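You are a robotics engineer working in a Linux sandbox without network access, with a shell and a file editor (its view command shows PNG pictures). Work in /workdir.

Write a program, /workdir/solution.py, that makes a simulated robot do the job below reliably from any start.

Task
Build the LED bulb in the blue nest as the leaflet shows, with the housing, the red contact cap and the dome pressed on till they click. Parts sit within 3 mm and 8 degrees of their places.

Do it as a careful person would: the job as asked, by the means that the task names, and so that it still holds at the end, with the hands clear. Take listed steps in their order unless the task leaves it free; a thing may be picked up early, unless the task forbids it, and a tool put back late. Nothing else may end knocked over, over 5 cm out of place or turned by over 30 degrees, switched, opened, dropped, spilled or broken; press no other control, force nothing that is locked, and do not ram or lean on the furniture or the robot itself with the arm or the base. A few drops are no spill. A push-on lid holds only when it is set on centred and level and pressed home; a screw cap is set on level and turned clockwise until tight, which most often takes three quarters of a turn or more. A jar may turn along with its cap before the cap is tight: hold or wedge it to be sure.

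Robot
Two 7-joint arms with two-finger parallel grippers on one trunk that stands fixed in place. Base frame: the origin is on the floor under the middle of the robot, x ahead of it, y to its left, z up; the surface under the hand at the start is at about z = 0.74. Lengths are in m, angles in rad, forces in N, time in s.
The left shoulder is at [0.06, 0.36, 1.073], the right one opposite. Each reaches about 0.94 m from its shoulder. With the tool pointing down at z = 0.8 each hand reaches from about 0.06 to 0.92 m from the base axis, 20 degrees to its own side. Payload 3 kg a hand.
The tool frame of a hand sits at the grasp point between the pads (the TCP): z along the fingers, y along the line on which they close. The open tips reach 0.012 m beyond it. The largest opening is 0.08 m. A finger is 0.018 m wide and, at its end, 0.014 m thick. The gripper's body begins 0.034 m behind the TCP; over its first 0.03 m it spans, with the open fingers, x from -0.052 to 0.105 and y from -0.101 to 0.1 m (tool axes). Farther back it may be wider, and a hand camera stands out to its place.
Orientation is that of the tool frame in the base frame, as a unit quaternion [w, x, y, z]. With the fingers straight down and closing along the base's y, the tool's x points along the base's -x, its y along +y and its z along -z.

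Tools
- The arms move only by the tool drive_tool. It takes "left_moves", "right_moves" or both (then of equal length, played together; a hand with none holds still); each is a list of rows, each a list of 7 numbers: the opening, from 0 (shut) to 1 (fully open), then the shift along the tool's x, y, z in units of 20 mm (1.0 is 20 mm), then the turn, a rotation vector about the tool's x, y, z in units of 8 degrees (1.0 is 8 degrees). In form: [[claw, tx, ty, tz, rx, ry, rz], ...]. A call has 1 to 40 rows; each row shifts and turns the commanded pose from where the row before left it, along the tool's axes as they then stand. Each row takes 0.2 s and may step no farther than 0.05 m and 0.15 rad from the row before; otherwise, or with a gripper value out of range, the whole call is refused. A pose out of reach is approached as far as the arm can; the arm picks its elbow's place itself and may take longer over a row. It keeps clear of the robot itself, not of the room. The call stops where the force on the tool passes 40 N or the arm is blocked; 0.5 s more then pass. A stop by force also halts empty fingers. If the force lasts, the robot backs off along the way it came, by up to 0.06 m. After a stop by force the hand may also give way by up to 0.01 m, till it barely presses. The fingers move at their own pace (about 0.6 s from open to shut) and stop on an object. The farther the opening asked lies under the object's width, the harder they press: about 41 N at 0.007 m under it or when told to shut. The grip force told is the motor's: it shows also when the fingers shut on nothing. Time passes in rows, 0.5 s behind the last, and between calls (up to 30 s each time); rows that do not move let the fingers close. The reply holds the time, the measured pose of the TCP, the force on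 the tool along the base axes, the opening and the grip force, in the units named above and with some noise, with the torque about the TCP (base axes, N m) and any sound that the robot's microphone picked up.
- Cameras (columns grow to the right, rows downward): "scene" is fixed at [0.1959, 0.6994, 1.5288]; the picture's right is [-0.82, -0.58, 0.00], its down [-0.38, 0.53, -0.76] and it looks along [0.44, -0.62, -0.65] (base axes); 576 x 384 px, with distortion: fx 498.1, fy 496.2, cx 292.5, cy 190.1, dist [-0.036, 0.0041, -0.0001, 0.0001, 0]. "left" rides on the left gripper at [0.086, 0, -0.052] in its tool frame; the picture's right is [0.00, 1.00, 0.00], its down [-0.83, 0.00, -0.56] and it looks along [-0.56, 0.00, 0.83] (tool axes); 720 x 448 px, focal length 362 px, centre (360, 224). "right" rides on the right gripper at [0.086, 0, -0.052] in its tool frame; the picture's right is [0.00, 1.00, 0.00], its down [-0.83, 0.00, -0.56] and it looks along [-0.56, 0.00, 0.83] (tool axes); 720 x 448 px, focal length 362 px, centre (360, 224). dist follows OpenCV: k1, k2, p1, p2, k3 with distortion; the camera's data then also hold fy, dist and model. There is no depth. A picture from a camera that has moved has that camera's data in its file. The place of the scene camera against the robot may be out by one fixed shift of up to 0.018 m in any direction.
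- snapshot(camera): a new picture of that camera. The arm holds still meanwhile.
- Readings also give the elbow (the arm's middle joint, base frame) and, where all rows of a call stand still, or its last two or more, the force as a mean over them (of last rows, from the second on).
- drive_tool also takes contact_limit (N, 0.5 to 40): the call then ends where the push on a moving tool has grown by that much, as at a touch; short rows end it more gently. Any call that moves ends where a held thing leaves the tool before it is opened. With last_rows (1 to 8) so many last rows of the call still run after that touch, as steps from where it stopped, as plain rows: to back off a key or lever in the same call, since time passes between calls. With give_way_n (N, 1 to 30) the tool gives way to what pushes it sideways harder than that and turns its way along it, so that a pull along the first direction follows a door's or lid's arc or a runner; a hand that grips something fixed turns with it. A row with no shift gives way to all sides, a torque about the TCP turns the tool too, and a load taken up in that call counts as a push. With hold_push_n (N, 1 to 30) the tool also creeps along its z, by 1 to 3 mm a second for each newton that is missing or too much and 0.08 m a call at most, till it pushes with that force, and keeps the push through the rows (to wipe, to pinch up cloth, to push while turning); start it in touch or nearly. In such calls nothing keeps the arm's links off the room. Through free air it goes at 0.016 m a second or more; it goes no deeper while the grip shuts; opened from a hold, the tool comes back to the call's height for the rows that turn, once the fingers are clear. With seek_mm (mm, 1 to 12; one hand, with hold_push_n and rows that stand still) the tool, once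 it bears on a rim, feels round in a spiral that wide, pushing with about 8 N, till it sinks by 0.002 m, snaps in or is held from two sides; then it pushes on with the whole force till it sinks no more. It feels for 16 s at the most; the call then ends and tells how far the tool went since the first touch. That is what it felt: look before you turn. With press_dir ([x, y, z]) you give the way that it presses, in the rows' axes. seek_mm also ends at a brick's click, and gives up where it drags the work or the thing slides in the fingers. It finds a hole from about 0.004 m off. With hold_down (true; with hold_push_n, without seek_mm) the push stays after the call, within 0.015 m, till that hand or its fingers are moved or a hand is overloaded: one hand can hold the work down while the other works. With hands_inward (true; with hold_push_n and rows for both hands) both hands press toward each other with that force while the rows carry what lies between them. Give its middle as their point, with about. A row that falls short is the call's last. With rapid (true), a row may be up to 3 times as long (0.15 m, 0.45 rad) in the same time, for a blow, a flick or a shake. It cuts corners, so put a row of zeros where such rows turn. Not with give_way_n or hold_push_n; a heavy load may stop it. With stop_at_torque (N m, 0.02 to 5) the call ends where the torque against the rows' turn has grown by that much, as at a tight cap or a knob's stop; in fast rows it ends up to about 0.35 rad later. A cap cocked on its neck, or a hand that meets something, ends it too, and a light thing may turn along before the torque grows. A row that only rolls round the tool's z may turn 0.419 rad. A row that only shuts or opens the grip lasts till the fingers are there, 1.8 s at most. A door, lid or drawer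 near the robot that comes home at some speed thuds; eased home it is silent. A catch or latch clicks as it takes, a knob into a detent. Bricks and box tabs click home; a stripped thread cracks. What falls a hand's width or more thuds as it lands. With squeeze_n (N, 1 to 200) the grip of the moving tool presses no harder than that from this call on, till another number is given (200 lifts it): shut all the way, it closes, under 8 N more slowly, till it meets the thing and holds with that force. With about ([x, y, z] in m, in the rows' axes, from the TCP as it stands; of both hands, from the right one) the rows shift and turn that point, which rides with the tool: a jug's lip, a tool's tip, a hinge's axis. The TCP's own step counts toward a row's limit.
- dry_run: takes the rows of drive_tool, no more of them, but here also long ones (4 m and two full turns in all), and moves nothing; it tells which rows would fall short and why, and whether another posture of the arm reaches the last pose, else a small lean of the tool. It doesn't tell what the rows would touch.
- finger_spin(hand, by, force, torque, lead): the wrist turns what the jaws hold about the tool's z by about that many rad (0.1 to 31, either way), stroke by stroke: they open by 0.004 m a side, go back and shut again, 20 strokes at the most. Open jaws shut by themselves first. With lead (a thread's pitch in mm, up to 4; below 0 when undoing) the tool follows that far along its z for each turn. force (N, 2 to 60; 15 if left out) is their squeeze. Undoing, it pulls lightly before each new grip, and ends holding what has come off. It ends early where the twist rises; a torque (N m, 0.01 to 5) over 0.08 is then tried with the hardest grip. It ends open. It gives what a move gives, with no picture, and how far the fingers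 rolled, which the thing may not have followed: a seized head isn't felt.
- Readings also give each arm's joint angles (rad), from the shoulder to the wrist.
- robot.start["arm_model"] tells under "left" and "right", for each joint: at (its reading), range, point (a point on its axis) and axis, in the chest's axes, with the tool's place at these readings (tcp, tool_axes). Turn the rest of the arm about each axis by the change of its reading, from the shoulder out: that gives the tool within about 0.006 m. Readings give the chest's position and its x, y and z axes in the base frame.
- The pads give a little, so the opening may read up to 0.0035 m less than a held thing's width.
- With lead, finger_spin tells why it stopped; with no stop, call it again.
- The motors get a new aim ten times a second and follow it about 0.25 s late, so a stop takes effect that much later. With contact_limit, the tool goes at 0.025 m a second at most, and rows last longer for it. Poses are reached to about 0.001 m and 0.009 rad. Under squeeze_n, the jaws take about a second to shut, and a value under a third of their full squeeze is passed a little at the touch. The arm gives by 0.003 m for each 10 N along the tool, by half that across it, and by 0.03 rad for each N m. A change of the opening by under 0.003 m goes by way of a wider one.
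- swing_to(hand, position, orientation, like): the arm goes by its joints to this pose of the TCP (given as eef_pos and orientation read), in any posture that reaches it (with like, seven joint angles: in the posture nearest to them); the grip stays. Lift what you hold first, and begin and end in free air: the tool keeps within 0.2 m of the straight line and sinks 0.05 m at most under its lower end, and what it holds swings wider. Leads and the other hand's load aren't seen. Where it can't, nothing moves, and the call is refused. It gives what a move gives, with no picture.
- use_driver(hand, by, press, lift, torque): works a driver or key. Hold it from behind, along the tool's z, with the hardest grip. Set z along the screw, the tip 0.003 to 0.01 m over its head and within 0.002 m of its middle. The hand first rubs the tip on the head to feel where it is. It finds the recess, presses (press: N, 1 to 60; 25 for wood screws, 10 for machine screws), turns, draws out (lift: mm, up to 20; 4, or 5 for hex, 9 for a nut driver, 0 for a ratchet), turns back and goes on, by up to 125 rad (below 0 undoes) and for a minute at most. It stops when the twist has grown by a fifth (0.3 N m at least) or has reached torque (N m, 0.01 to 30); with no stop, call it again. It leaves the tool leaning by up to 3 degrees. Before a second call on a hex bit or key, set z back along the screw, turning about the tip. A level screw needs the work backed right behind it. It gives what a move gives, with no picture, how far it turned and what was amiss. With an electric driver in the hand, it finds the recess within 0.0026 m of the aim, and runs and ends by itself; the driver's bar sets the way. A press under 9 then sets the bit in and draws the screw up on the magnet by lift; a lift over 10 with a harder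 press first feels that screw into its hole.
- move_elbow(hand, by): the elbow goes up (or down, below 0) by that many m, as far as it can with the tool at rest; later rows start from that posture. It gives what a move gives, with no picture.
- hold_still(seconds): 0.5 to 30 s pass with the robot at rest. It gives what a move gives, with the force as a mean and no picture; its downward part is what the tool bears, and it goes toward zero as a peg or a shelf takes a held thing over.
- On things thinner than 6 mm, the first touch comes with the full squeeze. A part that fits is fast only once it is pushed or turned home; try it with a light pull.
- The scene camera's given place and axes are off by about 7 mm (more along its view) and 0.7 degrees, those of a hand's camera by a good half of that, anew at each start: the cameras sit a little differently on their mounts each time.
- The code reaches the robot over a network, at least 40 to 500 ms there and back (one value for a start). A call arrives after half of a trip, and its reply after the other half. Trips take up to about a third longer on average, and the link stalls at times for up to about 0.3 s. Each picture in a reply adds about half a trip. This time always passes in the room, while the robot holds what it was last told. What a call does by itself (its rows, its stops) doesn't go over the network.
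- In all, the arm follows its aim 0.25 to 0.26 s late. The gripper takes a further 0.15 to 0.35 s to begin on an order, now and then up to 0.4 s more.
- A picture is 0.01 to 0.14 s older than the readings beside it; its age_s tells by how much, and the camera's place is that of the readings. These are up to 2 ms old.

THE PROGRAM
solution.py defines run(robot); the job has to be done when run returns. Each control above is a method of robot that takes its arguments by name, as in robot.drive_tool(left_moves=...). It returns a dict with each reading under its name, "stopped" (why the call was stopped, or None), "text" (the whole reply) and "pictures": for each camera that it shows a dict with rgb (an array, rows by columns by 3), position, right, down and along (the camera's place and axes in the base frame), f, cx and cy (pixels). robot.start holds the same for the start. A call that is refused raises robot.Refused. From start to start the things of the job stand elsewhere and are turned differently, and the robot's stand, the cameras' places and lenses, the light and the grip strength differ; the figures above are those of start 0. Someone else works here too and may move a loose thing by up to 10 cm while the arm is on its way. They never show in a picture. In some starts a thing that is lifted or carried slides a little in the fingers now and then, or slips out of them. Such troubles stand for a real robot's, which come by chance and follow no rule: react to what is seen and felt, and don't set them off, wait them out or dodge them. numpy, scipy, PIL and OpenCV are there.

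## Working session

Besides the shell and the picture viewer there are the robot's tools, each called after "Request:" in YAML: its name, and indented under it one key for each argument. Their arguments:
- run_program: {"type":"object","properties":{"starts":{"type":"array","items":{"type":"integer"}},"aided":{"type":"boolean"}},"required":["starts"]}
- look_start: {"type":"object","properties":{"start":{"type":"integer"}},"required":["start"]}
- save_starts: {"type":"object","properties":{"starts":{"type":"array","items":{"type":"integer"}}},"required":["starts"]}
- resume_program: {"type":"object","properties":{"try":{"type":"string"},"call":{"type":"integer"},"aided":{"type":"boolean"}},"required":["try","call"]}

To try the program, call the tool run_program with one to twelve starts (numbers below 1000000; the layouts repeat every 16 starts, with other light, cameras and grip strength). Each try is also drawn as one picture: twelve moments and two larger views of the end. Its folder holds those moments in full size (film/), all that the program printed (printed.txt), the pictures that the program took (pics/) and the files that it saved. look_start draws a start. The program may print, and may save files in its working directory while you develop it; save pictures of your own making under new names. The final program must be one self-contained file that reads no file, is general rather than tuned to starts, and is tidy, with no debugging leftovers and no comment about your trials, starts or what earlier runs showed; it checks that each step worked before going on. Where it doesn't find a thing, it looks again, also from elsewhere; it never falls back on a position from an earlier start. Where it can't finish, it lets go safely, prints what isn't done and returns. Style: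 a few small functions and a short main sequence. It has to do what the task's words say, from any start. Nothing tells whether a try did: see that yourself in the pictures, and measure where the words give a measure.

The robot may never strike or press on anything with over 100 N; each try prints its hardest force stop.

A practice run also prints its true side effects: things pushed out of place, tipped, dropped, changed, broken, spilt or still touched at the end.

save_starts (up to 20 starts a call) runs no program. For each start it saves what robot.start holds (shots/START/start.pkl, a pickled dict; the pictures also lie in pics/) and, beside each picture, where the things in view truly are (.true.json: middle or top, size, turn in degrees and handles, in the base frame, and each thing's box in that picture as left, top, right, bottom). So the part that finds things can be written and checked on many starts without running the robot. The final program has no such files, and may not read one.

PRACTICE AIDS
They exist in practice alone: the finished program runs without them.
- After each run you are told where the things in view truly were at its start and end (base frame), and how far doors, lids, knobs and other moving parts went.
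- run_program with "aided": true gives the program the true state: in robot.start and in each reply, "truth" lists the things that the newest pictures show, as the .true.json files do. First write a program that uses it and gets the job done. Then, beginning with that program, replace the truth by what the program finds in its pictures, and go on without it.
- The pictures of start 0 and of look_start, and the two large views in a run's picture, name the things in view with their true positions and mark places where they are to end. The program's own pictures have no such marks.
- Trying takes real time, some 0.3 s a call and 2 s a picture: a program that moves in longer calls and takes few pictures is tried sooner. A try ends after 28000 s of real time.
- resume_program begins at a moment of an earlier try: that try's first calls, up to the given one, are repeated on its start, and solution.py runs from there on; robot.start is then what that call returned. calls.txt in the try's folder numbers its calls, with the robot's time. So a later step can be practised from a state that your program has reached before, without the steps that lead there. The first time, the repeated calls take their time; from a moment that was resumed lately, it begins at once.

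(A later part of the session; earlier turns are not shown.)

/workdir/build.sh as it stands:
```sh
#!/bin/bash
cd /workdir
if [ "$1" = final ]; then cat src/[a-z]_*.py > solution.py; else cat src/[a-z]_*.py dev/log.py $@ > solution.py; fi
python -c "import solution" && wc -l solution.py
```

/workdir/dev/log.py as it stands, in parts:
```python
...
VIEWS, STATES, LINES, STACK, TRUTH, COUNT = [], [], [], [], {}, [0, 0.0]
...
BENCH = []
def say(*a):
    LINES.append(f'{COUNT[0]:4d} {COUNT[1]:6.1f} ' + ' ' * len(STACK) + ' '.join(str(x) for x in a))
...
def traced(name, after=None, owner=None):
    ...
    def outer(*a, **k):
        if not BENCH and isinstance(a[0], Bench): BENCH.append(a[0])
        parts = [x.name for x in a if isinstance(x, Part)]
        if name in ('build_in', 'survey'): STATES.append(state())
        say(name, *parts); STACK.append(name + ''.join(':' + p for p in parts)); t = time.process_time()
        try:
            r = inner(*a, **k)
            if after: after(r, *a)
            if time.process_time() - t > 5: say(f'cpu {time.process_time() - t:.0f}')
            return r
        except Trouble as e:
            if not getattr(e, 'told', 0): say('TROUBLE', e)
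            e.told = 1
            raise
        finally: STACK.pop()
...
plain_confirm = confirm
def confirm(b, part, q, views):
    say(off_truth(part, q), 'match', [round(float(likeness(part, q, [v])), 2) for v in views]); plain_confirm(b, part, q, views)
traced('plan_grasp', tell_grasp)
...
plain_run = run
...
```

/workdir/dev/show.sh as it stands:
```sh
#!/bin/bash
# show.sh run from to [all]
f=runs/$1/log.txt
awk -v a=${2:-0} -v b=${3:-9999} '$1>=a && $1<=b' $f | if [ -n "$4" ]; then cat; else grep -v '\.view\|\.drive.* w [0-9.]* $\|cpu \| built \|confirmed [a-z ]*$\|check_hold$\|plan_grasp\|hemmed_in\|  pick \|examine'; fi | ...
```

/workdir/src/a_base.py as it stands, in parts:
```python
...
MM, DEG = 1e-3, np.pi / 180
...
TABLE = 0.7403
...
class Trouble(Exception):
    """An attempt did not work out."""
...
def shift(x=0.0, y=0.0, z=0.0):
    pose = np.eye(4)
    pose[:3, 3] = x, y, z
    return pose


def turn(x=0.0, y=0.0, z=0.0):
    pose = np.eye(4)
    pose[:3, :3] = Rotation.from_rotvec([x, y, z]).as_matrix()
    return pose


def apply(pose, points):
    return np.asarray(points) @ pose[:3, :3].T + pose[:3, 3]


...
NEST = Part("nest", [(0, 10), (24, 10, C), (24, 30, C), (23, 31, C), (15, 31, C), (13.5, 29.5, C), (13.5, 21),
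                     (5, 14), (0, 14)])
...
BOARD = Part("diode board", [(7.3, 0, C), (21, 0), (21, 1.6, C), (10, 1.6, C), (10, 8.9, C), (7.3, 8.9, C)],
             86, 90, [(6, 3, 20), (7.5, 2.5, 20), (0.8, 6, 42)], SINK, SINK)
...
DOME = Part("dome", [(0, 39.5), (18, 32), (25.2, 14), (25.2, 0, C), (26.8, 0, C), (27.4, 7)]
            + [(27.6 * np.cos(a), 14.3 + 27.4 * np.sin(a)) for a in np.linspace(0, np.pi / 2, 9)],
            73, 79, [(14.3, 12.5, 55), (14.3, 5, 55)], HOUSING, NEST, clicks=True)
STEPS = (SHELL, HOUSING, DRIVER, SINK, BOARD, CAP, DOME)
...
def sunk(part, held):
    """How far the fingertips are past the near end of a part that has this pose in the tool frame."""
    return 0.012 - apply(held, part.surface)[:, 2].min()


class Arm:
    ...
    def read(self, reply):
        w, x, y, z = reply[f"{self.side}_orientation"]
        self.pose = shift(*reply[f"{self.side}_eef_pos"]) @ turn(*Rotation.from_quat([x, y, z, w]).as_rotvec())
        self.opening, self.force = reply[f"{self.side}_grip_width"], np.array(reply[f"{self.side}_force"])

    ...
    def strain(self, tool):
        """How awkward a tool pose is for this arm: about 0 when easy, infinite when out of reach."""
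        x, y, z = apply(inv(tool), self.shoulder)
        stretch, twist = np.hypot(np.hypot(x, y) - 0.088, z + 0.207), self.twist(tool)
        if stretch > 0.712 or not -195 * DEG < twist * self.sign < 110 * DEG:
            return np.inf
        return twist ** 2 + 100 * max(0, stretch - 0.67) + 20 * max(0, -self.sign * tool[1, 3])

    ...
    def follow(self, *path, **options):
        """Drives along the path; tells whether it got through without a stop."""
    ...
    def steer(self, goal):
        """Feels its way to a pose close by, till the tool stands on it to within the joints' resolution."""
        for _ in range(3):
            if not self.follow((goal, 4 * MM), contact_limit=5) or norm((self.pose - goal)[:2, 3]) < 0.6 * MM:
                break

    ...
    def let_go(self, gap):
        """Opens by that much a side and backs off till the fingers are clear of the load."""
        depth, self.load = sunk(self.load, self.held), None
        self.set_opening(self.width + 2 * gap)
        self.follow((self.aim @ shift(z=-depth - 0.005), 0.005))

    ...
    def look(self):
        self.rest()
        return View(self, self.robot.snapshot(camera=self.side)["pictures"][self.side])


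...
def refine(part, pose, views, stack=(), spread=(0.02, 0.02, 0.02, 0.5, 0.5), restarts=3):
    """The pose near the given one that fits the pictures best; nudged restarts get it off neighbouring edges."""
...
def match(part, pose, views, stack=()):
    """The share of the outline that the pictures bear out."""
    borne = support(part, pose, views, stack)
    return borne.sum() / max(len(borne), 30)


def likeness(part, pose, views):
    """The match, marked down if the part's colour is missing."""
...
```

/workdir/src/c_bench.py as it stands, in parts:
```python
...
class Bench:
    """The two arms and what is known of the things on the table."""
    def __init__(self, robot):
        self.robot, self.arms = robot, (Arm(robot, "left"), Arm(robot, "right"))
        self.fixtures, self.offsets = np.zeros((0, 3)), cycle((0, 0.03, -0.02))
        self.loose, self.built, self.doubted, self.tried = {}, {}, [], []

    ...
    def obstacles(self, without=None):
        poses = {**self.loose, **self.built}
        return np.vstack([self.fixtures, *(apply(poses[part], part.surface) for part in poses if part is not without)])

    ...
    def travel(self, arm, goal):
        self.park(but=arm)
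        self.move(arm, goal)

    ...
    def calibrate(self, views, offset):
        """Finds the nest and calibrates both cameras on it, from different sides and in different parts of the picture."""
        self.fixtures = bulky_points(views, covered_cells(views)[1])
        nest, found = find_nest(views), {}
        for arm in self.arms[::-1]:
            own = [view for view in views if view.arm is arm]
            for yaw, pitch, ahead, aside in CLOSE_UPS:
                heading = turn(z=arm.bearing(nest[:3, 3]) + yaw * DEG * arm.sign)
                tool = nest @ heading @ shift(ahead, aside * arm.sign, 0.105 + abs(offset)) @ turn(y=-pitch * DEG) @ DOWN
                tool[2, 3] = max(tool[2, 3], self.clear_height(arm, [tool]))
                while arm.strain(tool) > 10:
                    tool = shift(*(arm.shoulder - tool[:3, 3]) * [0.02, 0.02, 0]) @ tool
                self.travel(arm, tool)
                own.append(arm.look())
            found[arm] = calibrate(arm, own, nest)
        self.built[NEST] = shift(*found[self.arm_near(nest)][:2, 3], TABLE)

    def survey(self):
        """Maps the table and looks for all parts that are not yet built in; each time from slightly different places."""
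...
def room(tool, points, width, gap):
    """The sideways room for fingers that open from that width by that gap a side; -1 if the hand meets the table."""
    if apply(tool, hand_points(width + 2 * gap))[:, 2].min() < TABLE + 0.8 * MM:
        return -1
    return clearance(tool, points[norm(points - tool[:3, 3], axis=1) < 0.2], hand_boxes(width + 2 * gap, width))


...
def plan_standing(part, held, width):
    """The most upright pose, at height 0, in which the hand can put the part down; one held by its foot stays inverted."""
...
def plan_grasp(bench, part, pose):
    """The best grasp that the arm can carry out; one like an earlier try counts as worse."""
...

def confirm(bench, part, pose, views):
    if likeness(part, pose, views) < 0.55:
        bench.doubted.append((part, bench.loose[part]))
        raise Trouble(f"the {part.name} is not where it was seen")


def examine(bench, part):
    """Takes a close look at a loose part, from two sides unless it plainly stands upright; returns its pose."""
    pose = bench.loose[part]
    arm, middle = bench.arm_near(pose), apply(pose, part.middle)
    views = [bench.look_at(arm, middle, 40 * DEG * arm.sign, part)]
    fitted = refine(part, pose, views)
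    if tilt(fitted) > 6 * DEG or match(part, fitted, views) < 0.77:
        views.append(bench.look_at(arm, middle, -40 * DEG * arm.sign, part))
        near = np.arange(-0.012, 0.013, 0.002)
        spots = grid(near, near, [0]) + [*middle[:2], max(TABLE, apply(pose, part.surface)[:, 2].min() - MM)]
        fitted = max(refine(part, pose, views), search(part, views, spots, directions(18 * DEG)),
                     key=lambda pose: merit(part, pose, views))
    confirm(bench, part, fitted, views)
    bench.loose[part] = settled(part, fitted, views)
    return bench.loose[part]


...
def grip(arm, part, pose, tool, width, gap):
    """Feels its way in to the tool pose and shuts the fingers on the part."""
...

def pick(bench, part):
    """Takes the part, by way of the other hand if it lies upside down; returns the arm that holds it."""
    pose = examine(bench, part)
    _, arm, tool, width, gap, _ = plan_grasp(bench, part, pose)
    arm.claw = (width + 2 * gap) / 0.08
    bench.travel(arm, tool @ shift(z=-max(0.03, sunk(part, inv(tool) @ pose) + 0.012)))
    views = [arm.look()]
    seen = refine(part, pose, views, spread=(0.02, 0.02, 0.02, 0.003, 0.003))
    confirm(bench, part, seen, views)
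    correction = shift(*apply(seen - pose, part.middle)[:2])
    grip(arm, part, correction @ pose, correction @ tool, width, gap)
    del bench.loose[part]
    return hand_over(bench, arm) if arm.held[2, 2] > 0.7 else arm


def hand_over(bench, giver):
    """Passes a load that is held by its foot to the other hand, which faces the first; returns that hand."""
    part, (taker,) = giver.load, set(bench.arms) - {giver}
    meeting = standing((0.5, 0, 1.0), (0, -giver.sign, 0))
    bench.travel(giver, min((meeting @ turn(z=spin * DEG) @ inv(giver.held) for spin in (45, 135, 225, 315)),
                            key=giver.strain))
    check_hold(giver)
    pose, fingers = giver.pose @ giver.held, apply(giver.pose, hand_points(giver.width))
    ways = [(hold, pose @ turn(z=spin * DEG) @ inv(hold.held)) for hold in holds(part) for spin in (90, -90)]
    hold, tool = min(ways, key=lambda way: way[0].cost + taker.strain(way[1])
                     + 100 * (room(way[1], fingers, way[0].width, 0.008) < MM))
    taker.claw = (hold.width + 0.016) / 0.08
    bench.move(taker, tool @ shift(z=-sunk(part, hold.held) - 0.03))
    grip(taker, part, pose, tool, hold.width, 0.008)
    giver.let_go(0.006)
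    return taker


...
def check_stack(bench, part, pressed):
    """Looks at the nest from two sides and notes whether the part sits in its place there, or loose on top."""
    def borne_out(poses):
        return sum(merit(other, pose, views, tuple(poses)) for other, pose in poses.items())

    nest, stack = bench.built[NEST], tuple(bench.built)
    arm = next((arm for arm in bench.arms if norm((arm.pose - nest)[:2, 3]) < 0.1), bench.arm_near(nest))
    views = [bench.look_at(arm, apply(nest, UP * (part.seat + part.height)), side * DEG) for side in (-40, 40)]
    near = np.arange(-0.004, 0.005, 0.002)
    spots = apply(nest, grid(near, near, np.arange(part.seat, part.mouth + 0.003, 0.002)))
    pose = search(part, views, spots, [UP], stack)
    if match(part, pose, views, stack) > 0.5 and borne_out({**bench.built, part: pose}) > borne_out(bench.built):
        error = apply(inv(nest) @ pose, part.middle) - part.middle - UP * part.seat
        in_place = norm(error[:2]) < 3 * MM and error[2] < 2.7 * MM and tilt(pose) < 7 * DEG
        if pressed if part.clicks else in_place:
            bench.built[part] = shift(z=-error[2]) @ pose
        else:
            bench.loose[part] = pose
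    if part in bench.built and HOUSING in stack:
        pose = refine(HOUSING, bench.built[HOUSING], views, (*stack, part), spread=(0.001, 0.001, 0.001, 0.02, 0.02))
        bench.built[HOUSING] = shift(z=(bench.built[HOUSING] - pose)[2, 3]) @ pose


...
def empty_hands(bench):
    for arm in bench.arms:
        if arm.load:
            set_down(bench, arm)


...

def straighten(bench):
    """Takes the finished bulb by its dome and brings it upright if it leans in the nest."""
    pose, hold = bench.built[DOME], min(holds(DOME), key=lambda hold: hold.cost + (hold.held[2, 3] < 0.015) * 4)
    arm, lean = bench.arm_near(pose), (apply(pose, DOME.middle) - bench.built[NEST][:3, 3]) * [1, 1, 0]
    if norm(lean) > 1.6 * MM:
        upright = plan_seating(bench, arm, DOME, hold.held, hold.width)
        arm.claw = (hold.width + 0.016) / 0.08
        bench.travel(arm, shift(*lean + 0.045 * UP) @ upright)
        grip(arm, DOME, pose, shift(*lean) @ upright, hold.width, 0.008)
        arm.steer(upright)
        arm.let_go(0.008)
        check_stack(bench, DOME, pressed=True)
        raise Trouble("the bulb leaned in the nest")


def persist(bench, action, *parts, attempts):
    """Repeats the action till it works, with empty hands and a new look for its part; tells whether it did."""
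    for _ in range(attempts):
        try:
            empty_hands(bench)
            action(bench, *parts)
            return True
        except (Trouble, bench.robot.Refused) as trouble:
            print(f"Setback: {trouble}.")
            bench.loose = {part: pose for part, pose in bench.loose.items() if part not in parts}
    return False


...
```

Request:
run_program:
  starts: [144,145,146,147,148,149,150,151]
  aided: true

```text
start 144: the program ran to its end; ended at 617 s after 347 calls; force stops 0; side effects: none; picture: runs/020_start144/film.png
truly, at the start (base frame, m): screw shell middle [0.716, 0.197, 0.753], turned 103.0 degrees; driver middle [0.739, 0.478, 0.774], turned 54.0 degrees; heat sink middle [0.608, -0.116, 0.753], turned 177.0 degrees; diode board middle [0.661, -0.063, 0.759], turned -95.0 degrees; lamp housing middle [0.519, 0.163, 0.764], turned 130.0 degrees; contact cap middle [0.582, 0.075, 0.745], turned 51.0 degrees; opal dome middle [0.478, -0.244, 0.761], turned 114.0 degrees; drilled parts holder middle [0.64, 0.36, 0.749], turned -90.0 degrees; pegged parts holder middle [0.658, -0.093, 0.75], turned -95.0 degrees; leaflet middle [0.9, 0.235, 0.873], turned -84.0 degrees
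truly, at the end (base frame, m): screw shell middle [0.64, 0.15, 0.767], turned 98.0 degrees; heat sink middle [0.64, 0.15, 0.822], turned 164.0 degrees; diode board middle [0.64, 0.15, 0.831], turned -69.0 degrees; lamp housing middle [0.64, 0.15, 0.795], turned 141.0 degrees; contact cap middle [0.64, 0.15, 0.841], turned 30.0 degrees; drilled parts holder middle [0.64, 0.36, 0.749], turned -90.0 degrees
Setback: the diode board has slipped out of the fingers.
Setback: the dome has slipped out of the fingers.
Setback: the left hand does not get through.
The bulb is built.

start 145: the program ran to its end; ended at 747 s after 380 calls; force stops 0; side effects: none; picture: runs/020_start145/film.png
truly, at the start (base frame, m): screw shell middle [0.537, -0.031, 0.752], turned 98.0 degrees; driver middle [0.6, -0.097, 0.774], turned -36.0 degrees; heat sink middle [0.462, 0.023, 0.748], turned 148.0 degrees; diode board middle [0.492, -0.174, 0.759], turned -93.0 degrees; lamp housing middle [0.452, 0.228, 0.764], turned 149.0 degrees; contact cap middle [0.693, -0.019, 0.745], turned 50.0 degrees; opal dome middle [0.634, -0.25, 0.761], turned 38.0 degrees; drilled parts holder middle [0.59, 0.21, 0.749], turned -90.0 degrees; pegged parts holder middle [0.49, -0.204, 0.75], turned -93.0 degrees; leaflet middle [0.837, 0.096, 0.873], turned -87.0 degrees
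truly, at the end (base frame, m): screw shell middle [0.59, 0.0, 0.767], turned 157.0 degrees; lamp housing middle [0.59, 0.0, 0.795], turned 127.0 degrees; opal dome middle [0.59, 0.0, 0.834], turned 55.0 degrees; pegged parts holder middle [0.49, -0.204, 0.75], turned -93.0 degrees; drilled parts holder middle [0.59, 0.21, 0.749], turned -90.0 degrees
Setback: the screw shell has slipped out of the fingers.
Setback: the contact cap has slipped out of the fingers.
Setback: the left hand does not get through.
Setback: the bulb leaned in the nest.
The bulb is built.

start 146: the program ran to its end; ended at 1001 s after 480 calls; force stops 0; side effects: none; picture: runs/020_start146/film.png
truly, at the start (base frame, m): screw shell middle [0.688, 0.236, 0.753], turned -139.0 degrees; heat sink middle [0.703, -0.139, 0.748], turned 21.0 degrees; diode board middle [0.59, -0.11, 0.759], turned -90.0 degrees; lamp housing middle [0.393, 0.193, 0.764], turned 173.0 degrees; contact cap middle [0.763, -0.245, 0.745], turned 95.0 degrees; opal dome middle [0.481, -0.134, 0.761], turned 64.0 degrees; drilled parts holder middle [0.59, 0.31, 0.749], turned -90.0 degrees; pegged parts holder middle [0.59, -0.14, 0.75], turned -90.0 degrees; leaflet middle [0.871, 0.143, 0.873], turned -75.0 degrees
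truly, at the end (base frame, m): screw shell middle [0.59, 0.1, 0.767], turned -150.0 degrees; lamp housing middle [0.59, 0.1, 0.795], turned 162.0 degrees; opal dome middle [0.59, 0.1, 0.834], turned -169.0 degrees; drilled parts holder middle [0.59, 0.31, 0.749], turned -90.0 degrees; pegged parts holder middle [0.59, -0.14, 0.75], turned -90.0 degrees
Setback: the screw shell has slipped out of the fingers.
Setback: the housing has slipped out of the fingers.
Setback: the left hand does not get through.
Setback: the driver has slipped out of the fingers.
Setback: the heat sink has slipped out of the fingers.
Setback: the contact cap has slipped out of the fingers.
Setback: the left hand does not get through.
Setback: the dome has slipped out of the fingers.
The bulb is built.

start 147: the program ran to its end; ended at 982 s after 454 calls; force stops 0; side effects: none; picture: runs/020_start147/film.png
truly, at the start (base frame, m): screw shell middle [0.694, 0.032, 0.753], turned -114.0 degrees; driver middle [0.749, 0.056, 0.774], turned 104.0 degrees; heat sink middle [0.619, -0.014, 0.754], turned 61.0 degrees; diode board middle [0.61, -0.214, 0.759], turned -81.0 degrees; lamp housing middle [0.763, -0.068, 0.764], turned -37.0 degrees; contact cap middle [0.686, -0.231, 0.745], turned -2.0 degrees; opal dome middle [0.675, -0.371, 0.765], turned 56.0 degrees; drilled parts holder middle [0.64, 0.26, 0.749], turned -90.0 degrees; pegged parts holder middle [0.615, -0.244, 0.75], turned -81.0 degrees; leaflet middle [0.925, 0.04, 0.873], turned -92.0 degrees
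truly, at the end (base frame, m): screw shell middle [0.64, 0.05, 0.767], turned -110.0 degrees; lamp housing middle [0.64, 0.05, 0.795], turned -31.0 degrees; opal dome middle [0.64, 0.05, 0.834], turned 48.0 degrees; drilled parts holder middle [0.64, 0.26, 0.749], turned -90.0 degrees; pegged parts holder middle [0.615, -0.244, 0.75], turned -81.0 degrees
Setback: the driver has slipped out of the fingers.
Setback: the heat sink has slipped out of the fingers.
Setback: the diode board has slipped out of the fingers.
Setback: the left hand does not get through.
Setback: the contact cap has slipped out of the fingers.
Setback: the dome has slipped out of the fingers.
The bulb is built.

start 148: the program ran to its end; ended at 757 s after 433 calls; force stops 0; side effects: none; picture: runs/020_start148/film.png
truly, at the start (base frame, m): screw shell middle [0.586, 0.237, 0.753], turned -90.0 degrees; driver middle [0.624, 0.349, 0.774], turned -110.0 degrees; heat sink middle [0.615, -0.211, 0.748], turned -32.0 degrees; diode board middle [0.745, -0.138, 0.759], turned -90.0 degrees; lamp housing middle [0.855, 0.105, 0.764], turned -90.0 degrees; contact cap middle [0.668, 0.087, 0.745], turned -66.0 degrees; opal dome middle [0.768, -0.412, 0.761], turned 74.0 degrees; drilled parts holder middle [0.74, 0.26, 0.749], turned -90.0 degrees; pegged parts holder middle [0.745, -0.168, 0.75], turned -90.0 degrees
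truly, at the end (base frame, m): screw shell middle [0.74, 0.05, 0.767], turned -100.0 degrees; heat sink middle [0.74, 0.05, 0.822], turned -31.0 degrees; diode board middle [0.74, 0.05, 0.831], turned -74.0 degrees; lamp housing middle [0.74, 0.05, 0.795], turned -100.0 degrees; contact cap middle [0.74, 0.05, 0.841], turned -104.0 degrees; opal dome middle [0.74, 0.05, 0.834], turned 116.0 degrees; drilled parts holder middle [0.74, 0.26, 0.749], turned -90.0 degrees
Setback: the driver has slipped out of the fingers.
Setback: the heat sink has slipped out of the fingers.
Setback: the left hand does not get through.
Setback: the diode board has slipped out of the fingers.
Setback: the dome is not where it was seen.
Setback: the dome has slipped out of the fingers.
Setback: the left hand does not get through.
The bulb is built.

start 149: the program ran to its end; ended at 804 s after 394 calls; force stops 0; side effects: none; picture: runs/020_start149/film.png
truly, at the start (base frame, m): screw shell middle [0.579, 0.239, 0.753], turned 71.0 degrees; driver middle [0.748, 0.07, 0.774], turned -178.0 degrees; heat sink middle [0.742, 0.011, 0.748], turned 152.0 degrees; diode board middle [0.557, -0.106, 0.759], turned -79.0 degrees; lamp housing middle [0.487, 0.447, 0.764], turned -84.0 degrees; contact cap middle [0.596, 0.048, 0.749], turned -66.0 degrees; opal dome middle [0.729, -0.201, 0.761], turned 81.0 degrees; pegged parts holder middle [0.563, -0.136, 0.75], turned -79.0 degrees; drilled parts holder middle [0.64, 0.31, 0.749], turned -90.0 degrees; leaflet middle [0.9, 0.166, 0.873], turned -87.0 degrees
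truly, at the end (base frame, m): screw shell middle [0.64, 0.1, 0.767], turned 67.0 degrees; heat sink middle [0.639, 0.1, 0.822], turned 144.0 degrees; diode board middle [0.639, 0.1, 0.831], turned -54.0 degrees; lamp housing middle [0.64, 0.1, 0.795], turned -106.0 degrees; contact cap middle [0.639, 0.1, 0.841], turned 170.0 degrees; opal dome middle [0.64, 0.1, 0.834], turned 104.0 degrees; drilled parts holder middle [0.64, 0.31, 0.749], turned -90.0 degrees; pegged parts holder middle [0.563, -0.136, 0.75], turned -79.0 degrees
Setback: the screw shell has slipped out of the fingers.
Setback: the housing has slipped out of the fingers.
Setback: the diode board has slipped out of the fingers.
Setback: the right hand does not get through.
Setback: the contact cap needs a better grip.
The bulb is built.

start 150: the program ran to its end; ended at 758 s after 397 calls; force stops 0; side effects: none; picture: runs/020_start150/film.png
truly, at the start (base frame, m): screw shell middle [0.531, 0.074, 0.753], turned -161.0 degrees; driver middle [0.734, -0.215, 0.774], turned -102.0 degrees; heat sink middle [0.751, 0.013, 0.748], turned -91.0 degrees; diode board middle [0.535, -0.258, 0.759], turned -81.0 degrees; lamp housing middle [0.531, -0.089, 0.764], turned -93.0 degrees; contact cap middle [0.734, -0.107, 0.745], turned 138.0 degrees; opal dome middle [0.715, -0.335, 0.761], turned 147.0 degrees; pegged parts holder middle [0.54, -0.287, 0.75], turned -81.0 degrees; drilled parts holder middle [0.64, 0.16, 0.749], turned -90.0 degrees
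truly, at the end (base frame, m): screw shell middle [0.64, -0.05, 0.767], turned -167.0 degrees; driver middle [0.64, -0.05, 0.807], turned -74.0 degrees; heat sink middle [0.64, -0.05, 0.822], turned -96.0 degrees; lamp housing middle [0.64, -0.05, 0.795], turned -81.0 degrees; contact cap middle [0.64, -0.05, 0.841], turned 152.0 degrees; opal dome middle [0.64, -0.05, 0.834], turned 175.0 degrees; pegged parts holder middle [0.54, -0.287, 0.75], turned -81.0 degrees; drilled parts holder middle [0.64, 0.16, 0.749], turned -90.0 degrees
Setback: the housing has slipped out of the fingers.
Setback: the driver has slipped out of the fingers.
Setback: the left hand does not get through.
Setback: the diode board has slipped out of the fingers.
The bulb is built.

start 151: the program ran to its end; ended at 964 s after 501 calls; force stops 0; side effects: none; picture: runs/020_start151/film.png
truly, at the start (base frame, m): screw shell middle [0.569, 0.186, 0.753], turned 19.0 degrees; driver middle [0.763, 0.068, 0.774], turned 112.0 degrees; heat sink middle [0.65, -0.476, 0.748], turned 177.0 degrees; diode board middle [0.618, -0.255, 0.759], turned -88.0 degrees; lamp housing middle [0.778, -0.092, 0.764], turned 22.0 degrees; contact cap middle [0.618, -0.102, 0.745], turned -107.0 degrees; opal dome middle [0.752, -0.314, 0.761], turned 135.0 degrees; drilled parts holder middle [0.69, 0.16, 0.749], turned -90.0 degrees; pegged parts holder middle [0.619, -0.285, 0.75], turned -88.0 degrees; leaflet middle [0.966, -0.011, 0.873], turned -81.0 degrees
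truly, at the end (base frame, m): screw shell middle [0.69, -0.05, 0.767], turned 2.0 degrees; driver middle [0.69, -0.05, 0.807], turned 94.0 degrees; heat sink middle [0.69, -0.05, 0.822], turned -138.0 degrees; diode board middle [0.69, -0.049, 0.831], turned -74.0 degrees; lamp housing middle [0.69, -0.05, 0.795], turned -3.0 degrees; contact cap middle [0.69, -0.05, 0.841], turned -110.0 degrees; opal dome middle [0.69, -0.05, 0.834], turned 161.0 degrees; pegged parts holder middle [0.619, -0.285, 0.75], turned -88.0 degrees
Setback: the housing is not where it was seen.
Setback: the driver has slipped out of the fingers.
Setback: the left hand does not get through.
Setback: the heat sink has slipped out of the fingers.
Setback: the diode board has slipped out of the fingers.
Setback: the left hand does not get through.
Setback: the contact cap has slipped out of the fingers.
The bulb is built.
```

```bash
cd /workdir; python dev/sum.py 020
```

```text
020_start144 | snaps 3 | rest | 177 DROP diode board row 5 of 18 | 178 ! diode board out | 272 DROP dome row 8 of 27 | 273 ! dome out | 288 ! left hand does not get through
020_start145 | snaps 3 | 69 DROP screw shell row 8 of 16 | 70 ! screw shell out | 111 cost 59.3 right yaw 6 skew -180 roll -0 gap 8 tips 19.0 direct False | 117 hand_over | 120 slide screw shell 8.1 -35.4 | rest | 262 DROP contact cap row 9 of 15 | 263 ! contact cap out | 278 ! left hand does not get through | 363 ERR built heat sink 2.4 -1.5 -0.2 | 363 ERR built diode board 4.3 -1.3 -0.2 | 363 ERR built contact cap 3.8 -0.4 -0.2 | 378 ! bulb leaned in the nest
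020_start146 | snaps 3 | 64 DROP screw shell row 5 of 12 | 65 ! screw shell out | rest | 136 DROP housing row 4 of 14 | 137 ! housing out | 150 ! left hand does not get through | 218 DROP driver row 10 of 20 | 219 ! driver out | 289 DROP heat sink row 19 of 20 | 290 ! heat sink out | 332 DROP contact cap row 11 of 24 | 333 ! contact cap out | 348 ! left hand does not get through | 414 DROP dome row 17 of 21 | 415 ! dome out
020_start147 | snaps 3 | rest | 85 SEEK | 85 stopped in row 2 (left hand): it sank and bears again, or is held from | 132 DROP driver row 4 of 13 | 133 ! driver out | 206 DROP heat sink row 19 of 19 | 207 ! heat sink out | 223 DROP diode board row 16 of 19 | 224 ! diode board out | 239 ! left hand does not get through | 305 DROP contact cap row 12 of 21 | 306 ! contact cap out | 377 DROP dome row 7 of 26 | 378 ! dome out | 419 cost 55.9 right yaw 42 skew 180 roll 6 gap 8 tips 26.8 direct False | 425 hand_over | 428 slide dome 1.3 -28.4
020_start148 | snaps 3 | rest | 115 DROP driver row 15 of 20 | 116 ! driver out | 186 DROP heat sink row 3 of 21 | 187 ! heat sink out | 202 ! left hand does not get through | 269 DROP diode board row 17 of 17 | 270 ! diode board out | 310 dome match [0.11, 0.0] | 310 ERR dome  dome -56.9 -34.9 7.2 | 310 ! dome is not where it was seen | 354 DROP dome row 15 of 27 | 355 ! dome out | 370 ! left hand does not get through
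020_start149 | snaps 3 | 64 DROP screw shell row 9 of 11 | 65 ! screw shell out | 109 DROP housing row 5 of 19 | 110 ! housing out | 207 slide heat sink -0.4 5.1 | 230 DROP diode board row 10 of 18 | 231 ! diode board out | 260 ! right hand does not get through | 309 slide diode board -0.8 2.4 | 329 cost 56.0 left yaw 24 skew 70 roll 0 gap 8 tips 7.1 direct False | 335 ! contact cap needs a better grip | 335 set_down
020_start150 | snaps 3 | rest | 97 DROP housing row 2 of 10 | 98 ! housing out | 166 DROP driver row 5 of 16 | 167 ! driver out | 182 ! left hand does not get through | 231 ERR held  driver 2.3 0.8 -0.5 | 282 DROP diode board row 7 of 18 | 283 ! diode board out
020_start151 | snaps 3 | 87 housing match [0.0, 0.0] | 87 ERR housi housing 53.8 97.2 14.  | 87 ! housing is not where it was seen | 128 cost 9.8 right yaw 53 skew -40 roll 0 gap 8 tips 31.1 | 160 DROP driver row 2 of 14 | 161 ! driver out | 178 ! left hand does not get through | 253 DROP heat sink row 17 of 26 | 254 ! heat sink out | 327 DROP diode board row 10 of 18 | 328 ! diode board out | 343 ! left hand does not get through | 392 slide diode board 0.5 2.1 | 414 DROP contact cap row 10 of 14 | 415 ! contact cap out | 453 cost 11.8 right yaw 15 skew -30 roll 0 gap 8 tips 5.8
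```

```bash
cd /workdir; grep "built dome" runs/020_start144/log.txt | cut -c1-120; for a in "144 285 288" "146 147 150" "149 257 260" "151 175 178"; do set -- $a; dev/show.sh 020_start$1 $2 $3 all | grep -v "view\|build_in\|check_\|survey" | cut -c1-220; done; dev/show.sh 020_start147 66 92 all | grep -v "view\|cpu\|check_\|press_home\|nest at" | cut -c1-260
```

```text
 345  610.7   built dome at [640.2 150.3 834.2] tilt 1.6 ERR [0.2 0.3 0.2] true tilt 0 age 0
285 . l 7 [761.6 362. 1020.] F [0. -0.3 -0.7] w 25.7 
288 . l 7 [746.6 162.8 1020.5] F [0.7 1. 0.1] w 25.7 
288 TROUBLE the left hand does not get through
147 . l 7 [764. 359.2 1021.2] F [-0.2 -0.1 -1.] w 0.0 
150 . l 7 [742.9 152.8 1021.7] F [-0.2 -0.1 -0.6] w 0.0 
150 TROUBLE the left hand does not get through
257 . r 7 [761.8 -360.2 1020.9] F [-1.3 0.5 -0.8] w 0.0 
260 . r 7 [742.5 -151.2 1020.5] F [-0.3 0.3 0.7] w 0.0 
260 TROUBLE the right hand does not get through
175 . l 7 [765.7 361.1 1023.2] F [0.2 -0.4 0.2] w 0.2 
178 . l 7 [742.7 151.9 1021.2] F [1.3 0.5 -1.6] w 0.2 
178 TROUBLE the left hand does not get through
67 held [0.4 0. 30.4] axis [-0.5 0.] screw shell at [638.8 50.1 792.5] tilt 0.4 ERR [-0.2 0.1 0.5] tt 0 age 0
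68 . l 4 {5} [640.1 51.1 798.] F [-0.1 0.2 -1.3] w 25.8 
69 . l 1 {5} [640.7 50.4 797.1] F [-0.5 -0.6 0.] w 25.8 
70 . l 5 {6} [640.7 49. 792.8] F [0.7 -0.7 -0.5] w 25.8 
71 . l 12 {6} [640.5 49.4 792.3] F [-0.3 0.7 0.2] w 25.8 stopped in row 5 TOUCH
72 .rest [-0.8 1. -0.2] [0.8 -0.1 -0.3]
73 . l 1 [640.4 50.4 792.4] F [0.8 0.1 -0.3] w 25.8 
74 . l 11 {6} [640.1 50.2 790.9] F [0.1 -0.1 -0.5] w 25.8 stopped in row 3 TOUCH
75 .rest [0.5 -0.7 -0.5] [0.1 0.5 -0.3]
76 . l 1 [640.2 50.1 791.1] F [-0.8 1.4 0.9] w 25.8 
77 . l 11 {8} [640. 49.9 791.2] F [0. 0.7 -0.2] w 25.8 stopped in row 4 TOUCH
78 .rest [-0.5 0.3 -0.5] [0.4 0.4 -0.2]
79 . l 5 [640.5 49. 810.] F [0.3 -1.3 -0.6] w 25.8 
81 held [0.4 0. 30.4] axis [-0.5 0.] screw shell at [640.4 49.1 792.4] tilt 0.2 ERR [-0.6 0.1 0.4] tt 0 age 0
82 . l 4 {5} [641.4 49.8 798.1] F [0.2 -0.4 0.5] w 25.8 
83 . l 1 {5} [640.3 49.6 796.7] F [0.9 0.2 -0.1] w 25.8 
84 . l 5 {3} [640.1 50.3 792.1] F [-0.1 0.1 -0.3] w 25.8 
85 . l 2 {'hold_push_n': 8, 'seek_mm': 3, 'press_dir': 0} [640.1 50.2 784.4] F [-0.7 0.5 1.] w 25.8 stopped in row 2 it sank and bears again, or is held from two sides; the commanded pose is
86 . l 3 {6} [640.2 49.9 784.4] F [0.4 -0.3 0.4] w 25.8 stopped in row 3 TOUCH
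87 . l 1 [640.2 49.9 784.3] F [-0.1 -0.4 0.] w 34.4 
88 . l 3 [640.5 49.8 796.9] F [0.2 0.2 1.] w 34.4 
89 . l 8 [638. 52.8 861.2] F [0.3 -0.4 0.2] w 34.4 
92 . l 13 [637.2 49.4 860.9] F [-0.6 -0.7 0.] w 34.4 
```

```bash
cd /workdir; python - <<'E'
def sub(s,a,b):
    assert s.count(a)==1,(s.count(a),a); return s.replace(a,b)
p='src/c_bench.py'; s=open(p).read()
s=sub(s,"cycle((0, 0.03, -0.02))","cycle((0, 0.04, 0.02))")
s=sub(s,"0.105 + abs(offset)","0.105 + offset")
s=sub(s,'''def confirm(bench, part, pose, views):
    if likeness(part, pose, views) < 0.55:
        bench.doubted.append((part, bench.loose[part]))
''','''def confirm(bench, part, expected, seen, views):
    if likeness(part, seen, views) < 0.55:
        bench.doubted.append((part, expected))
''')
s=sub(s,"confirm(bench, part, fitted, views)","confirm(bench, part, pose, fitted, views)")
a=s.index('def pick('); b=s.index('def hand_over')
s=s[:a]+'''def take(bench, part, pose):
    """Grips the part after a last look from right above it; returns the arm that holds it."""
    _, arm, tool, width, gap, _ = plan_grasp(bench, part, pose)
    arm.claw = (width + 2 * gap) / 0.08
    bench.travel(arm, tool @ shift(z=-max(0.03, sunk(part, inv(tool) @ pose) + 0.012)))
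    views = [arm.look()]
    seen = refine(part, pose, views, spread=(0.02, 0.02, 0.02, 0.003, 0.003))
    confirm(bench, part, pose, seen, views)
    correction = shift(*apply(seen - pose, part.middle)[:2])
    grip(arm, part, correction @ pose, correction @ tool, width, gap)
    return arm


def pick(bench, part):
    """Takes a loose part, by way of the other hand if it lies upside down; returns the arm that holds it."""
    arm = take(bench, part, examine(bench, part))
    del bench.loose[part]
    return hand_over(bench, arm) if arm.held[2, 2] > 0.7 else arm


'''+s[b:]
a=s.index('def straighten('); b=s.index('def persist')
s=s[:a]+'''def straighten(bench):
    """Takes the finished bulb by its dome and brings it upright if it leans in the nest."""
    def lean(pose):
        return (apply(pose, DOME.middle) - bench.built[NEST][:3, 3]) * [1, 1, 0]

    if norm(lean(bench.built[DOME])) > 1.6 * MM:
        arm = take(bench, DOME, bench.built[DOME])
        arm.steer(shift(*-lean(arm.pose @ arm.held)) @ arm.pose)
        arm.let_go(0.008)
        check_stack(bench, DOME, pressed=True)
        raise Trouble("the bulb leaned in the nest")


'''+s[b:]
s=sub(s,"nest, stack = bench.built[NEST], tuple(bench.built)\n","nest, stack = bench.built[NEST], (NEST, *STEPS[:STEPS.index(part)])\n")
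s=sub(s,"""    if match(part, pose, views, stack) > 0.5 and borne_out({**bench.built, part: pose}) > borne_out(bench.built):
""","""    below = {other: bench.built[other] for other in stack}
    if match(part, pose, views, stack) > 0.5 and borne_out({**below, part: pose}) > borne_out(below):
""")
open(p,'w').write(s)
p='dev/log.py'; s=open(p).read()
s=sub(s,"def confirm(b, part, q, views):","def confirm(b, part, e, q, views):")
s=sub(s,"plain_confirm(b, part, q, views)","plain_confirm(b, part, e, q, views)")
s=sub(s,"        if not BENCH and isinstance(a[0], Bench): BENCH.append(a[0])","        if isinstance(a[0], Bench): BENCH[:] = [a[0]]")
open(p,'w').write(s)
E
cat > dev/e5.py <<'E'
def scatter(bench, part, rng):
    """lays the part somewhere awkward: on or by a block, by another part, or far away"""
    arm = pick(bench, part); nest = bench.built[NEST][:3, 3]
    low = bench.fixtures[bench.fixtures[:, 2] < TABLE + 0.02]; points = bench.obstacles(part)
    for _ in range(300):
        u = rng.random(); a = rng.random() * 6.283; d = np.array([np.cos(a), np.sin(a), 0])
        if u < 0.6: spot = low[rng.integers(len(low))] + d * part.radius * rng.random()
        elif u < 0.85:
            other = list(bench.loose)[rng.integers(len(bench.loose))]
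            spot = apply(bench.loose[other], other.middle) + d * (part.radius + other.radius + 0.003 + 0.012 * rng.random())
        else: spot = np.array([0.78 + 0.08 * rng.random(), rng.uniform(-.4, .4), 0])
        under = points[norm((points - spot)[:, :2], axis=1) < part.radius + 0.002]
        z = under[:, 2].max(initial=TABLE)
        if z > TABLE + 0.0195: continue
        tools = [shift(*spot[:2], z + 0.002) @ turn(z=y * DEG) @ plan_standing(part, arm.held, arm.width) @ inv(arm.held) for y in range(0, 360, 20)]
        tools = sorted((t for t in tools if arm.strain(t) < 8 and room(t, points, arm.width, 0.005) > 2 * MM), key=arm.strain)
        if tools: break
    bench.travel(arm, shift(z=0.012) @ tools[0]); arm.follow((tools[0], 2 * MM), contact_limit=3)
    bench.loose[part] = arm.pose @ arm.held; arm.let_go(0.005)
def dev_run(robot):
    rng = np.random.default_rng(int(robot.start['pictures']['left']['rgb'].astype(np.int64).sum()))
    bench = Bench(robot); bench.survey()
    for i in rng.permutation(7)[:6]:
        if STEPS[i] is not BOARD or rng.random() < .3: persist(bench, scatter, STEPS[i], attempts=1) if False else scatter_try(bench, STEPS[i], rng)
    persist(bench, Bench.park, attempts=2)
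    robot.start = robot.hold_still(seconds=2)
    LINES.clear(); VIEWS.clear(); STATES.clear(); say('SCATTERED')
    plain_run(robot)
def scatter_try(bench, part, rng):
    try: empty_hands(bench); scatter(bench, part, rng)
    except (Trouble, KeyError) as e: print('scatter:', e)
E
./build.sh dev/e5.py
```

```text
1322 solution.py
```

Request:
run_program:
  starts: [160,162,163,166,168,169,171,173]
  aided: true

```text
start 160: the program ran to its end; ended at 875 s after 381 calls; force stops 0; side effects: none; picture: runs/021_start160/film.png
truly, at the start (base frame, m): screw shell middle [0.716, 0.197, 0.753], turned 103.0 degrees; driver middle [0.739, 0.478, 0.774], turned 54.0 degrees; heat sink middle [0.608, -0.116, 0.753], turned 177.0 degrees; diode board middle [0.661, -0.063, 0.759], turned -95.0 degrees; lamp housing middle [0.519, 0.163, 0.764], turned 130.0 degrees; contact cap middle [0.582, 0.075, 0.745], turned 51.0 degrees; opal dome middle [0.478, -0.244, 0.761], turned 114.0 degrees; pegged parts holder middle [0.658, -0.093, 0.75], turned -95.0 degrees; drilled parts holder middle [0.64, 0.36, 0.749], turned -90.0 degrees
truly, at the end (base frame, m): screw shell middle [0.64, 0.15, 0.767], turned 106.0 degrees; heat sink middle [0.64, 0.149, 0.822], turned 126.0 degrees; diode board middle [0.64, 0.149, 0.831], turned -96.0 degrees; lamp housing middle [0.64, 0.15, 0.795], turned 140.0 degrees; contact cap middle [0.64, 0.15, 0.841], turned 66.0 degrees; opal dome middle [0.64, 0.149, 0.834], turned 142.0 degrees; drilled parts holder middle [0.64, 0.36, 0.749], turned -90.0 degrees
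The bulb is built.

start 162: the program ran to its end; ended at 787 s after 375 calls; force stops 0; side effects: none; picture: runs/021_start162/film.png
truly, at the start (base frame, m): screw shell middle [0.688, 0.236, 0.753], turned -139.0 degrees; driver middle [0.472, 0.38, 0.774], turned 139.0 degrees; heat sink middle [0.703, -0.139, 0.748], turned 21.0 degrees; diode board middle [0.59, -0.11, 0.759], turned -90.0 degrees; lamp housing middle [0.393, 0.193, 0.764], turned 173.0 degrees; contact cap middle [0.763, -0.245, 0.745], turned 95.0 degrees; opal dome middle [0.481, -0.134, 0.761], turned 64.0 degrees; pegged parts holder middle [0.59, -0.14, 0.75], turned -90.0 degrees; drilled parts holder middle [0.59, 0.31, 0.749], turned -90.0 degrees; leaflet middle [0.871, 0.143, 0.873], turned -75.0 degrees
truly, at the end (base frame, m): screw shell middle [0.59, 0.1, 0.767], turned -157.0 degrees; driver middle [0.59, 0.1, 0.807], turned 108.0 degrees; heat sink middle [0.591, 0.1, 0.822], turned 70.0 degrees; diode board middle [0.59, 0.1, 0.831], turned -79.0 degrees; lamp housing middle [0.59, 0.1, 0.795], turned 177.0 degrees; opal dome middle [0.59, 0.1, 0.834], turned 84.0 degrees; drilled parts holder middle [0.59, 0.31, 0.749], turned -90.0 degrees; pegged parts holder middle [0.59, -0.14, 0.75], turned -90.0 degrees
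The bulb is built.

start 163: the program ran to its end; ended at 1085 s after 458 calls; force stops 0; side effects: none; picture: runs/021_start163/film.png
truly, at the start (base frame, m): screw shell middle [0.694, 0.032, 0.753], turned -114.0 degrees; driver middle [0.749, 0.055, 0.774], turned 104.0 degrees; heat sink middle [0.619, -0.014, 0.754], turned 61.0 degrees; diode board middle [0.61, -0.214, 0.759], turned -81.0 degrees; lamp housing middle [0.763, -0.068, 0.764], turned -37.0 degrees; contact cap middle [0.686, -0.231, 0.745], turned -2.0 degrees; opal dome middle [0.675, -0.371, 0.765], turned 56.0 degrees; drilled parts holder middle [0.64, 0.26, 0.749], turned -90.0 degrees; pegged parts holder middle [0.615, -0.244, 0.75], turned -81.0 degrees; leaflet middle [0.925, 0.04, 0.873], turned -92.0 degrees
truly, at the end (base frame, m): lamp housing middle [0.64, 0.05, 0.795], turned -28.0 degrees; opal dome middle [0.64, 0.05, 0.834], turned 99.0 degrees; drilled parts holder middle [0.64, 0.26, 0.749], turned -90.0 degrees; pegged parts holder middle [0.615, -0.244, 0.75], turned -81.0 degrees
Setback: the bulb leaned in the nest.
Setback: the bulb leaned in the nest.
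The bulb is built.

start 166: the program ran to its end; ended at 729 s after 382 calls; force stops 0; side effects: none; picture: runs/021_start166/film.png
truly, at the start (base frame, m): screw shell middle [0.531, 0.074, 0.753], turned -161.0 degrees; driver middle [0.734, -0.215, 0.774], turned -102.0 degrees; heat sink middle [0.751, 0.013, 0.748], turned -91.0 degrees; diode board middle [0.535, -0.258, 0.759], turned -81.0 degrees; lamp housing middle [0.531, -0.089, 0.764], turned -93.0 degrees; contact cap middle [0.734, -0.107, 0.745], turned 138.0 degrees; opal dome middle [0.715, -0.335, 0.761], turned 147.0 degrees; pegged parts holder middle [0.54, -0.287, 0.75], turned -81.0 degrees; drilled parts holder middle [0.64, 0.16, 0.749], turned -90.0 degrees
truly, at the end (base frame, m): screw shell middle [0.64, -0.05, 0.767], turned -142.0 degrees; lamp housing middle [0.64, -0.05, 0.795], turned -83.0 degrees; opal dome middle [0.64, -0.05, 0.834], turned -174.0 degrees; pegged parts holder middle [0.54, -0.287, 0.75], turned -81.0 degrees; drilled parts holder middle [0.64, 0.16, 0.749], turned -90.0 degrees
The bulb is built.

start 168: the program ran to its end; ended at 786 s after 368 calls; force stops 0; side effects: none; picture: runs/021_start168/film.png
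truly, at the start (base frame, m): screw shell middle [0.566, -0.072, 0.753], turned -59.0 degrees; driver middle [0.658, 0.029, 0.774], turned -126.0 degrees; heat sink middle [0.626, -0.481, 0.748], turned 99.0 degrees; diode board middle [0.637, -0.236, 0.759], turned -88.0 degrees; lamp housing middle [0.552, 0.202, 0.764], turned 108.0 degrees; contact cap middle [0.714, 0.029, 0.745], turned 105.0 degrees; opal dome middle [0.516, -0.212, 0.761], turned 10.0 degrees; drilled parts holder middle [0.64, 0.16, 0.749], turned -90.0 degrees; pegged parts holder middle [0.638, -0.266, 0.75], turned -88.0 degrees; leaflet middle [0.943, 0.0, 0.873], turned -91.0 degrees
truly, at the end (base frame, m): screw shell middle [0.64, -0.05, 0.767], turned -46.0 degrees; lamp housing middle [0.64, -0.05, 0.795], turned -136.0 degrees; opal dome middle [0.64, -0.05, 0.834], turned 59.0 degrees; pegged parts holder middle [0.638, -0.266, 0.75], turned -88.0 degrees; drilled parts holder middle [0.64, 0.16, 0.749], turned -90.0 degrees
scatter: the housing has slipped out of the fingers
The bulb is built.

start 169: the program ran to its end; ended at 861 s after 378 calls; force stops 0; side effects: none; picture: runs/021_start169/film.png
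truly, at the start (base frame, m): screw shell middle [0.644, 0.295, 0.753], turned -2.0 degrees; driver middle [0.492, 0.032, 0.774], turned -7.0 degrees; heat sink middle [0.46, -0.15, 0.748], turned 113.0 degrees; diode board middle [0.614, -0.229, 0.759], turned -83.0 degrees; lamp housing middle [0.74, 0.193, 0.764], turned 28.0 degrees; contact cap middle [0.517, -0.022, 0.745], turned -125.0 degrees; opal dome middle [0.52, -0.363, 0.761], turned 114.0 degrees; pegged parts holder middle [0.618, -0.259, 0.75], turned -83.0 degrees; leaflet middle [0.83, -0.125, 0.873], turned -104.0 degrees; drilled parts holder middle [0.59, 0.16, 0.749], turned -90.0 degrees
truly, at the end (base frame, m): screw shell middle [0.59, -0.05, 0.767], turned -91.0 degrees; lamp housing middle [0.59, -0.05, 0.795], turned -51.0 degrees; opal dome middle [0.59, -0.05, 0.834], turned 132.0 degrees; pegged parts holder middle [0.618, -0.259, 0.75], turned -83.0 degrees; drilled parts holder middle [0.59, 0.16, 0.749], turned -90.0 degrees
The bulb is built.

start 171: the program ran to its end; ended at 946 s after 451 calls; force stops 0; side effects: none; picture: runs/021_start171/film.png
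truly, at the start (base frame, m): screw shell middle [0.634, 0.064, 0.753], turned 147.0 degrees; driver middle [0.521, -0.163, 0.774], turned 70.0 degrees; heat sink middle [0.534, -0.29, 0.748], turned 64.0 degrees; diode board middle [0.659, -0.208, 0.759], turned -80.0 degrees; lamp housing middle [0.713, 0.055, 0.764], turned -121.0 degrees; contact cap middle [0.704, -0.054, 0.745], turned -125.0 degrees; opal dome middle [0.645, -0.432, 0.761], turned 172.0 degrees; drilled parts holder middle [0.64, 0.21, 0.749], turned -90.0 degrees; pegged parts holder middle [0.665, -0.237, 0.75], turned -80.0 degrees
truly, at the end (base frame, m): screw shell middle [0.64, 0.0, 0.767], turned 145.0 degrees; lamp housing middle [0.64, 0.0, 0.795], turned -134.0 degrees; opal dome middle [0.64, 0.0, 0.834], turned -153.0 degrees; pegged parts holder middle [0.665, -0.237, 0.75], turned -80.0 degrees; drilled parts holder middle [0.64, 0.21, 0.749], turned -90.0 degrees
Setback: the driver needs a better grip.
Setback: the driver is not where it was seen.
Setback: the driver needs a better grip.
The bulb is built.

start 173: the program ran to its end; ended at 1323 s after 543 calls; force stops 0; side effects: none; picture: runs/021_start173/film.png
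truly, at the start (base frame, m): screw shell middle [0.723, 0.368, 0.753], turned -169.0 degrees; driver middle [0.75, 0.234, 0.774], turned 11.0 degrees; heat sink middle [0.706, 0.059, 0.748], turned 127.0 degrees; diode board middle [0.64, -0.11, 0.759], turned -90.0 degrees; lamp housing middle [0.533, 0.173, 0.764], turned 142.0 degrees; contact cap middle [0.623, -0.344, 0.745], turned 20.0 degrees; opal dome middle [0.437, -0.23, 0.761], turned -104.0 degrees; drilled parts holder middle [0.64, 0.31, 0.749], turned -90.0 degrees; pegged parts holder middle [0.64, -0.14, 0.75], turned -90.0 degrees
truly, at the end (base frame, m): screw shell middle [0.64, 0.1, 0.767], turned 168.0 degrees; lamp housing middle [0.64, 0.1, 0.795], turned 65.0 degrees; opal dome middle [0.64, 0.1, 0.834], turned -94.0 degrees; drilled parts holder middle [0.64, 0.31, 0.749], turned -90.0 degrees
scatter: the housing is not where it was seen
scatter: the driver is not where it was seen
scatter: the fingers do not get round the screw shell
Setback: the housing is not in sight.
Setback: the housing is not in sight.
Setback: the housing is not in sight.
Setback: the housing is not in sight.
Setback: the housing is not in sight.
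The bulb is built.
```

```bash
cd /workdir; python dev/sum.py 021
```

```text
021_start160 | snaps 3 | 255 slide driver -0.4 2.4 | 282 slide heat sink -0.2 5.4 | 310 slide diode board -0.2 3.6 | 338 slide contact cap -0.5 2.8
021_start162 | snaps 3 | rest | 283 slide heat sink -0.3 3.4 | 360 slide dome 0.0 2.1
021_start163 | snaps 3 | rest | 251 slide housing 0.1 2.0 | 271 cost 16.7 right yaw 132 skew -50 roll 0 gap 8 tips 56.4 | rest | 419 ERR built driver 0.5 -2.4 0.3 | 419 ERR built heat sink 0.2 -2.1 -0.2 | 419 ERR built diode board 1. -3.5 -0.2 | 419 ERR built contact cap 0.7 -3.3 -0.2 | 438 ERR built housing 3.4 1.5 -0.6 | 438 ERR built driver 5.5 -1.4 0.3 | 438 ERR built heat sink 7.2 -1.1 -0.2 | 438 ERR built diode board 9. -2.5 -0.2 | 438 ERR built contact cap 9.7 -1.3 -0.2 | 438 ! bulb leaned in the nest | 456 ! bulb leaned in the nest
021_start166 | snaps 3 | rest
021_start168 | snaps 3 | 217 cost 11.3 left yaw -169 skew -20 roll 0 gap 8 tips 29.5 | 278 slide heat sink 0.0 4.7
021_start169 | snaps 3 | 338 slide contact cap -1.0 2.0
021_start171 | snaps 3 | 243 cost 63.4 right yaw 147 skew 80 roll 0 gap 8 tips 13.3 direct False | 249 ! driver needs a better grip | 249 set_down | 260 driver match [0.34, 0.39] | 260 ERR drive driver 2.5 44.4 3.  | 260 ! driver is not where it was seen | 301 cost 55.0 right yaw 87 skew 70 roll 0 gap 8 tips 12.6 direct False | 307 ! driver needs a better grip | 307 set_down
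021_start173 | snaps 3 | 233 slide screw shell -2.2 1.0 | rest | 282 ! housing is not in sight | 316 ! housing is not in sight | 350 ! housing is not in sight | 393 cost 8.4 left yaw 58 skew -20 roll -13 gap 8 tips 34.2 | 420 driver match [0.67] | 496 cost 13.5 left yaw 45 skew -30 roll 0 gap 8 tips 5.8
```

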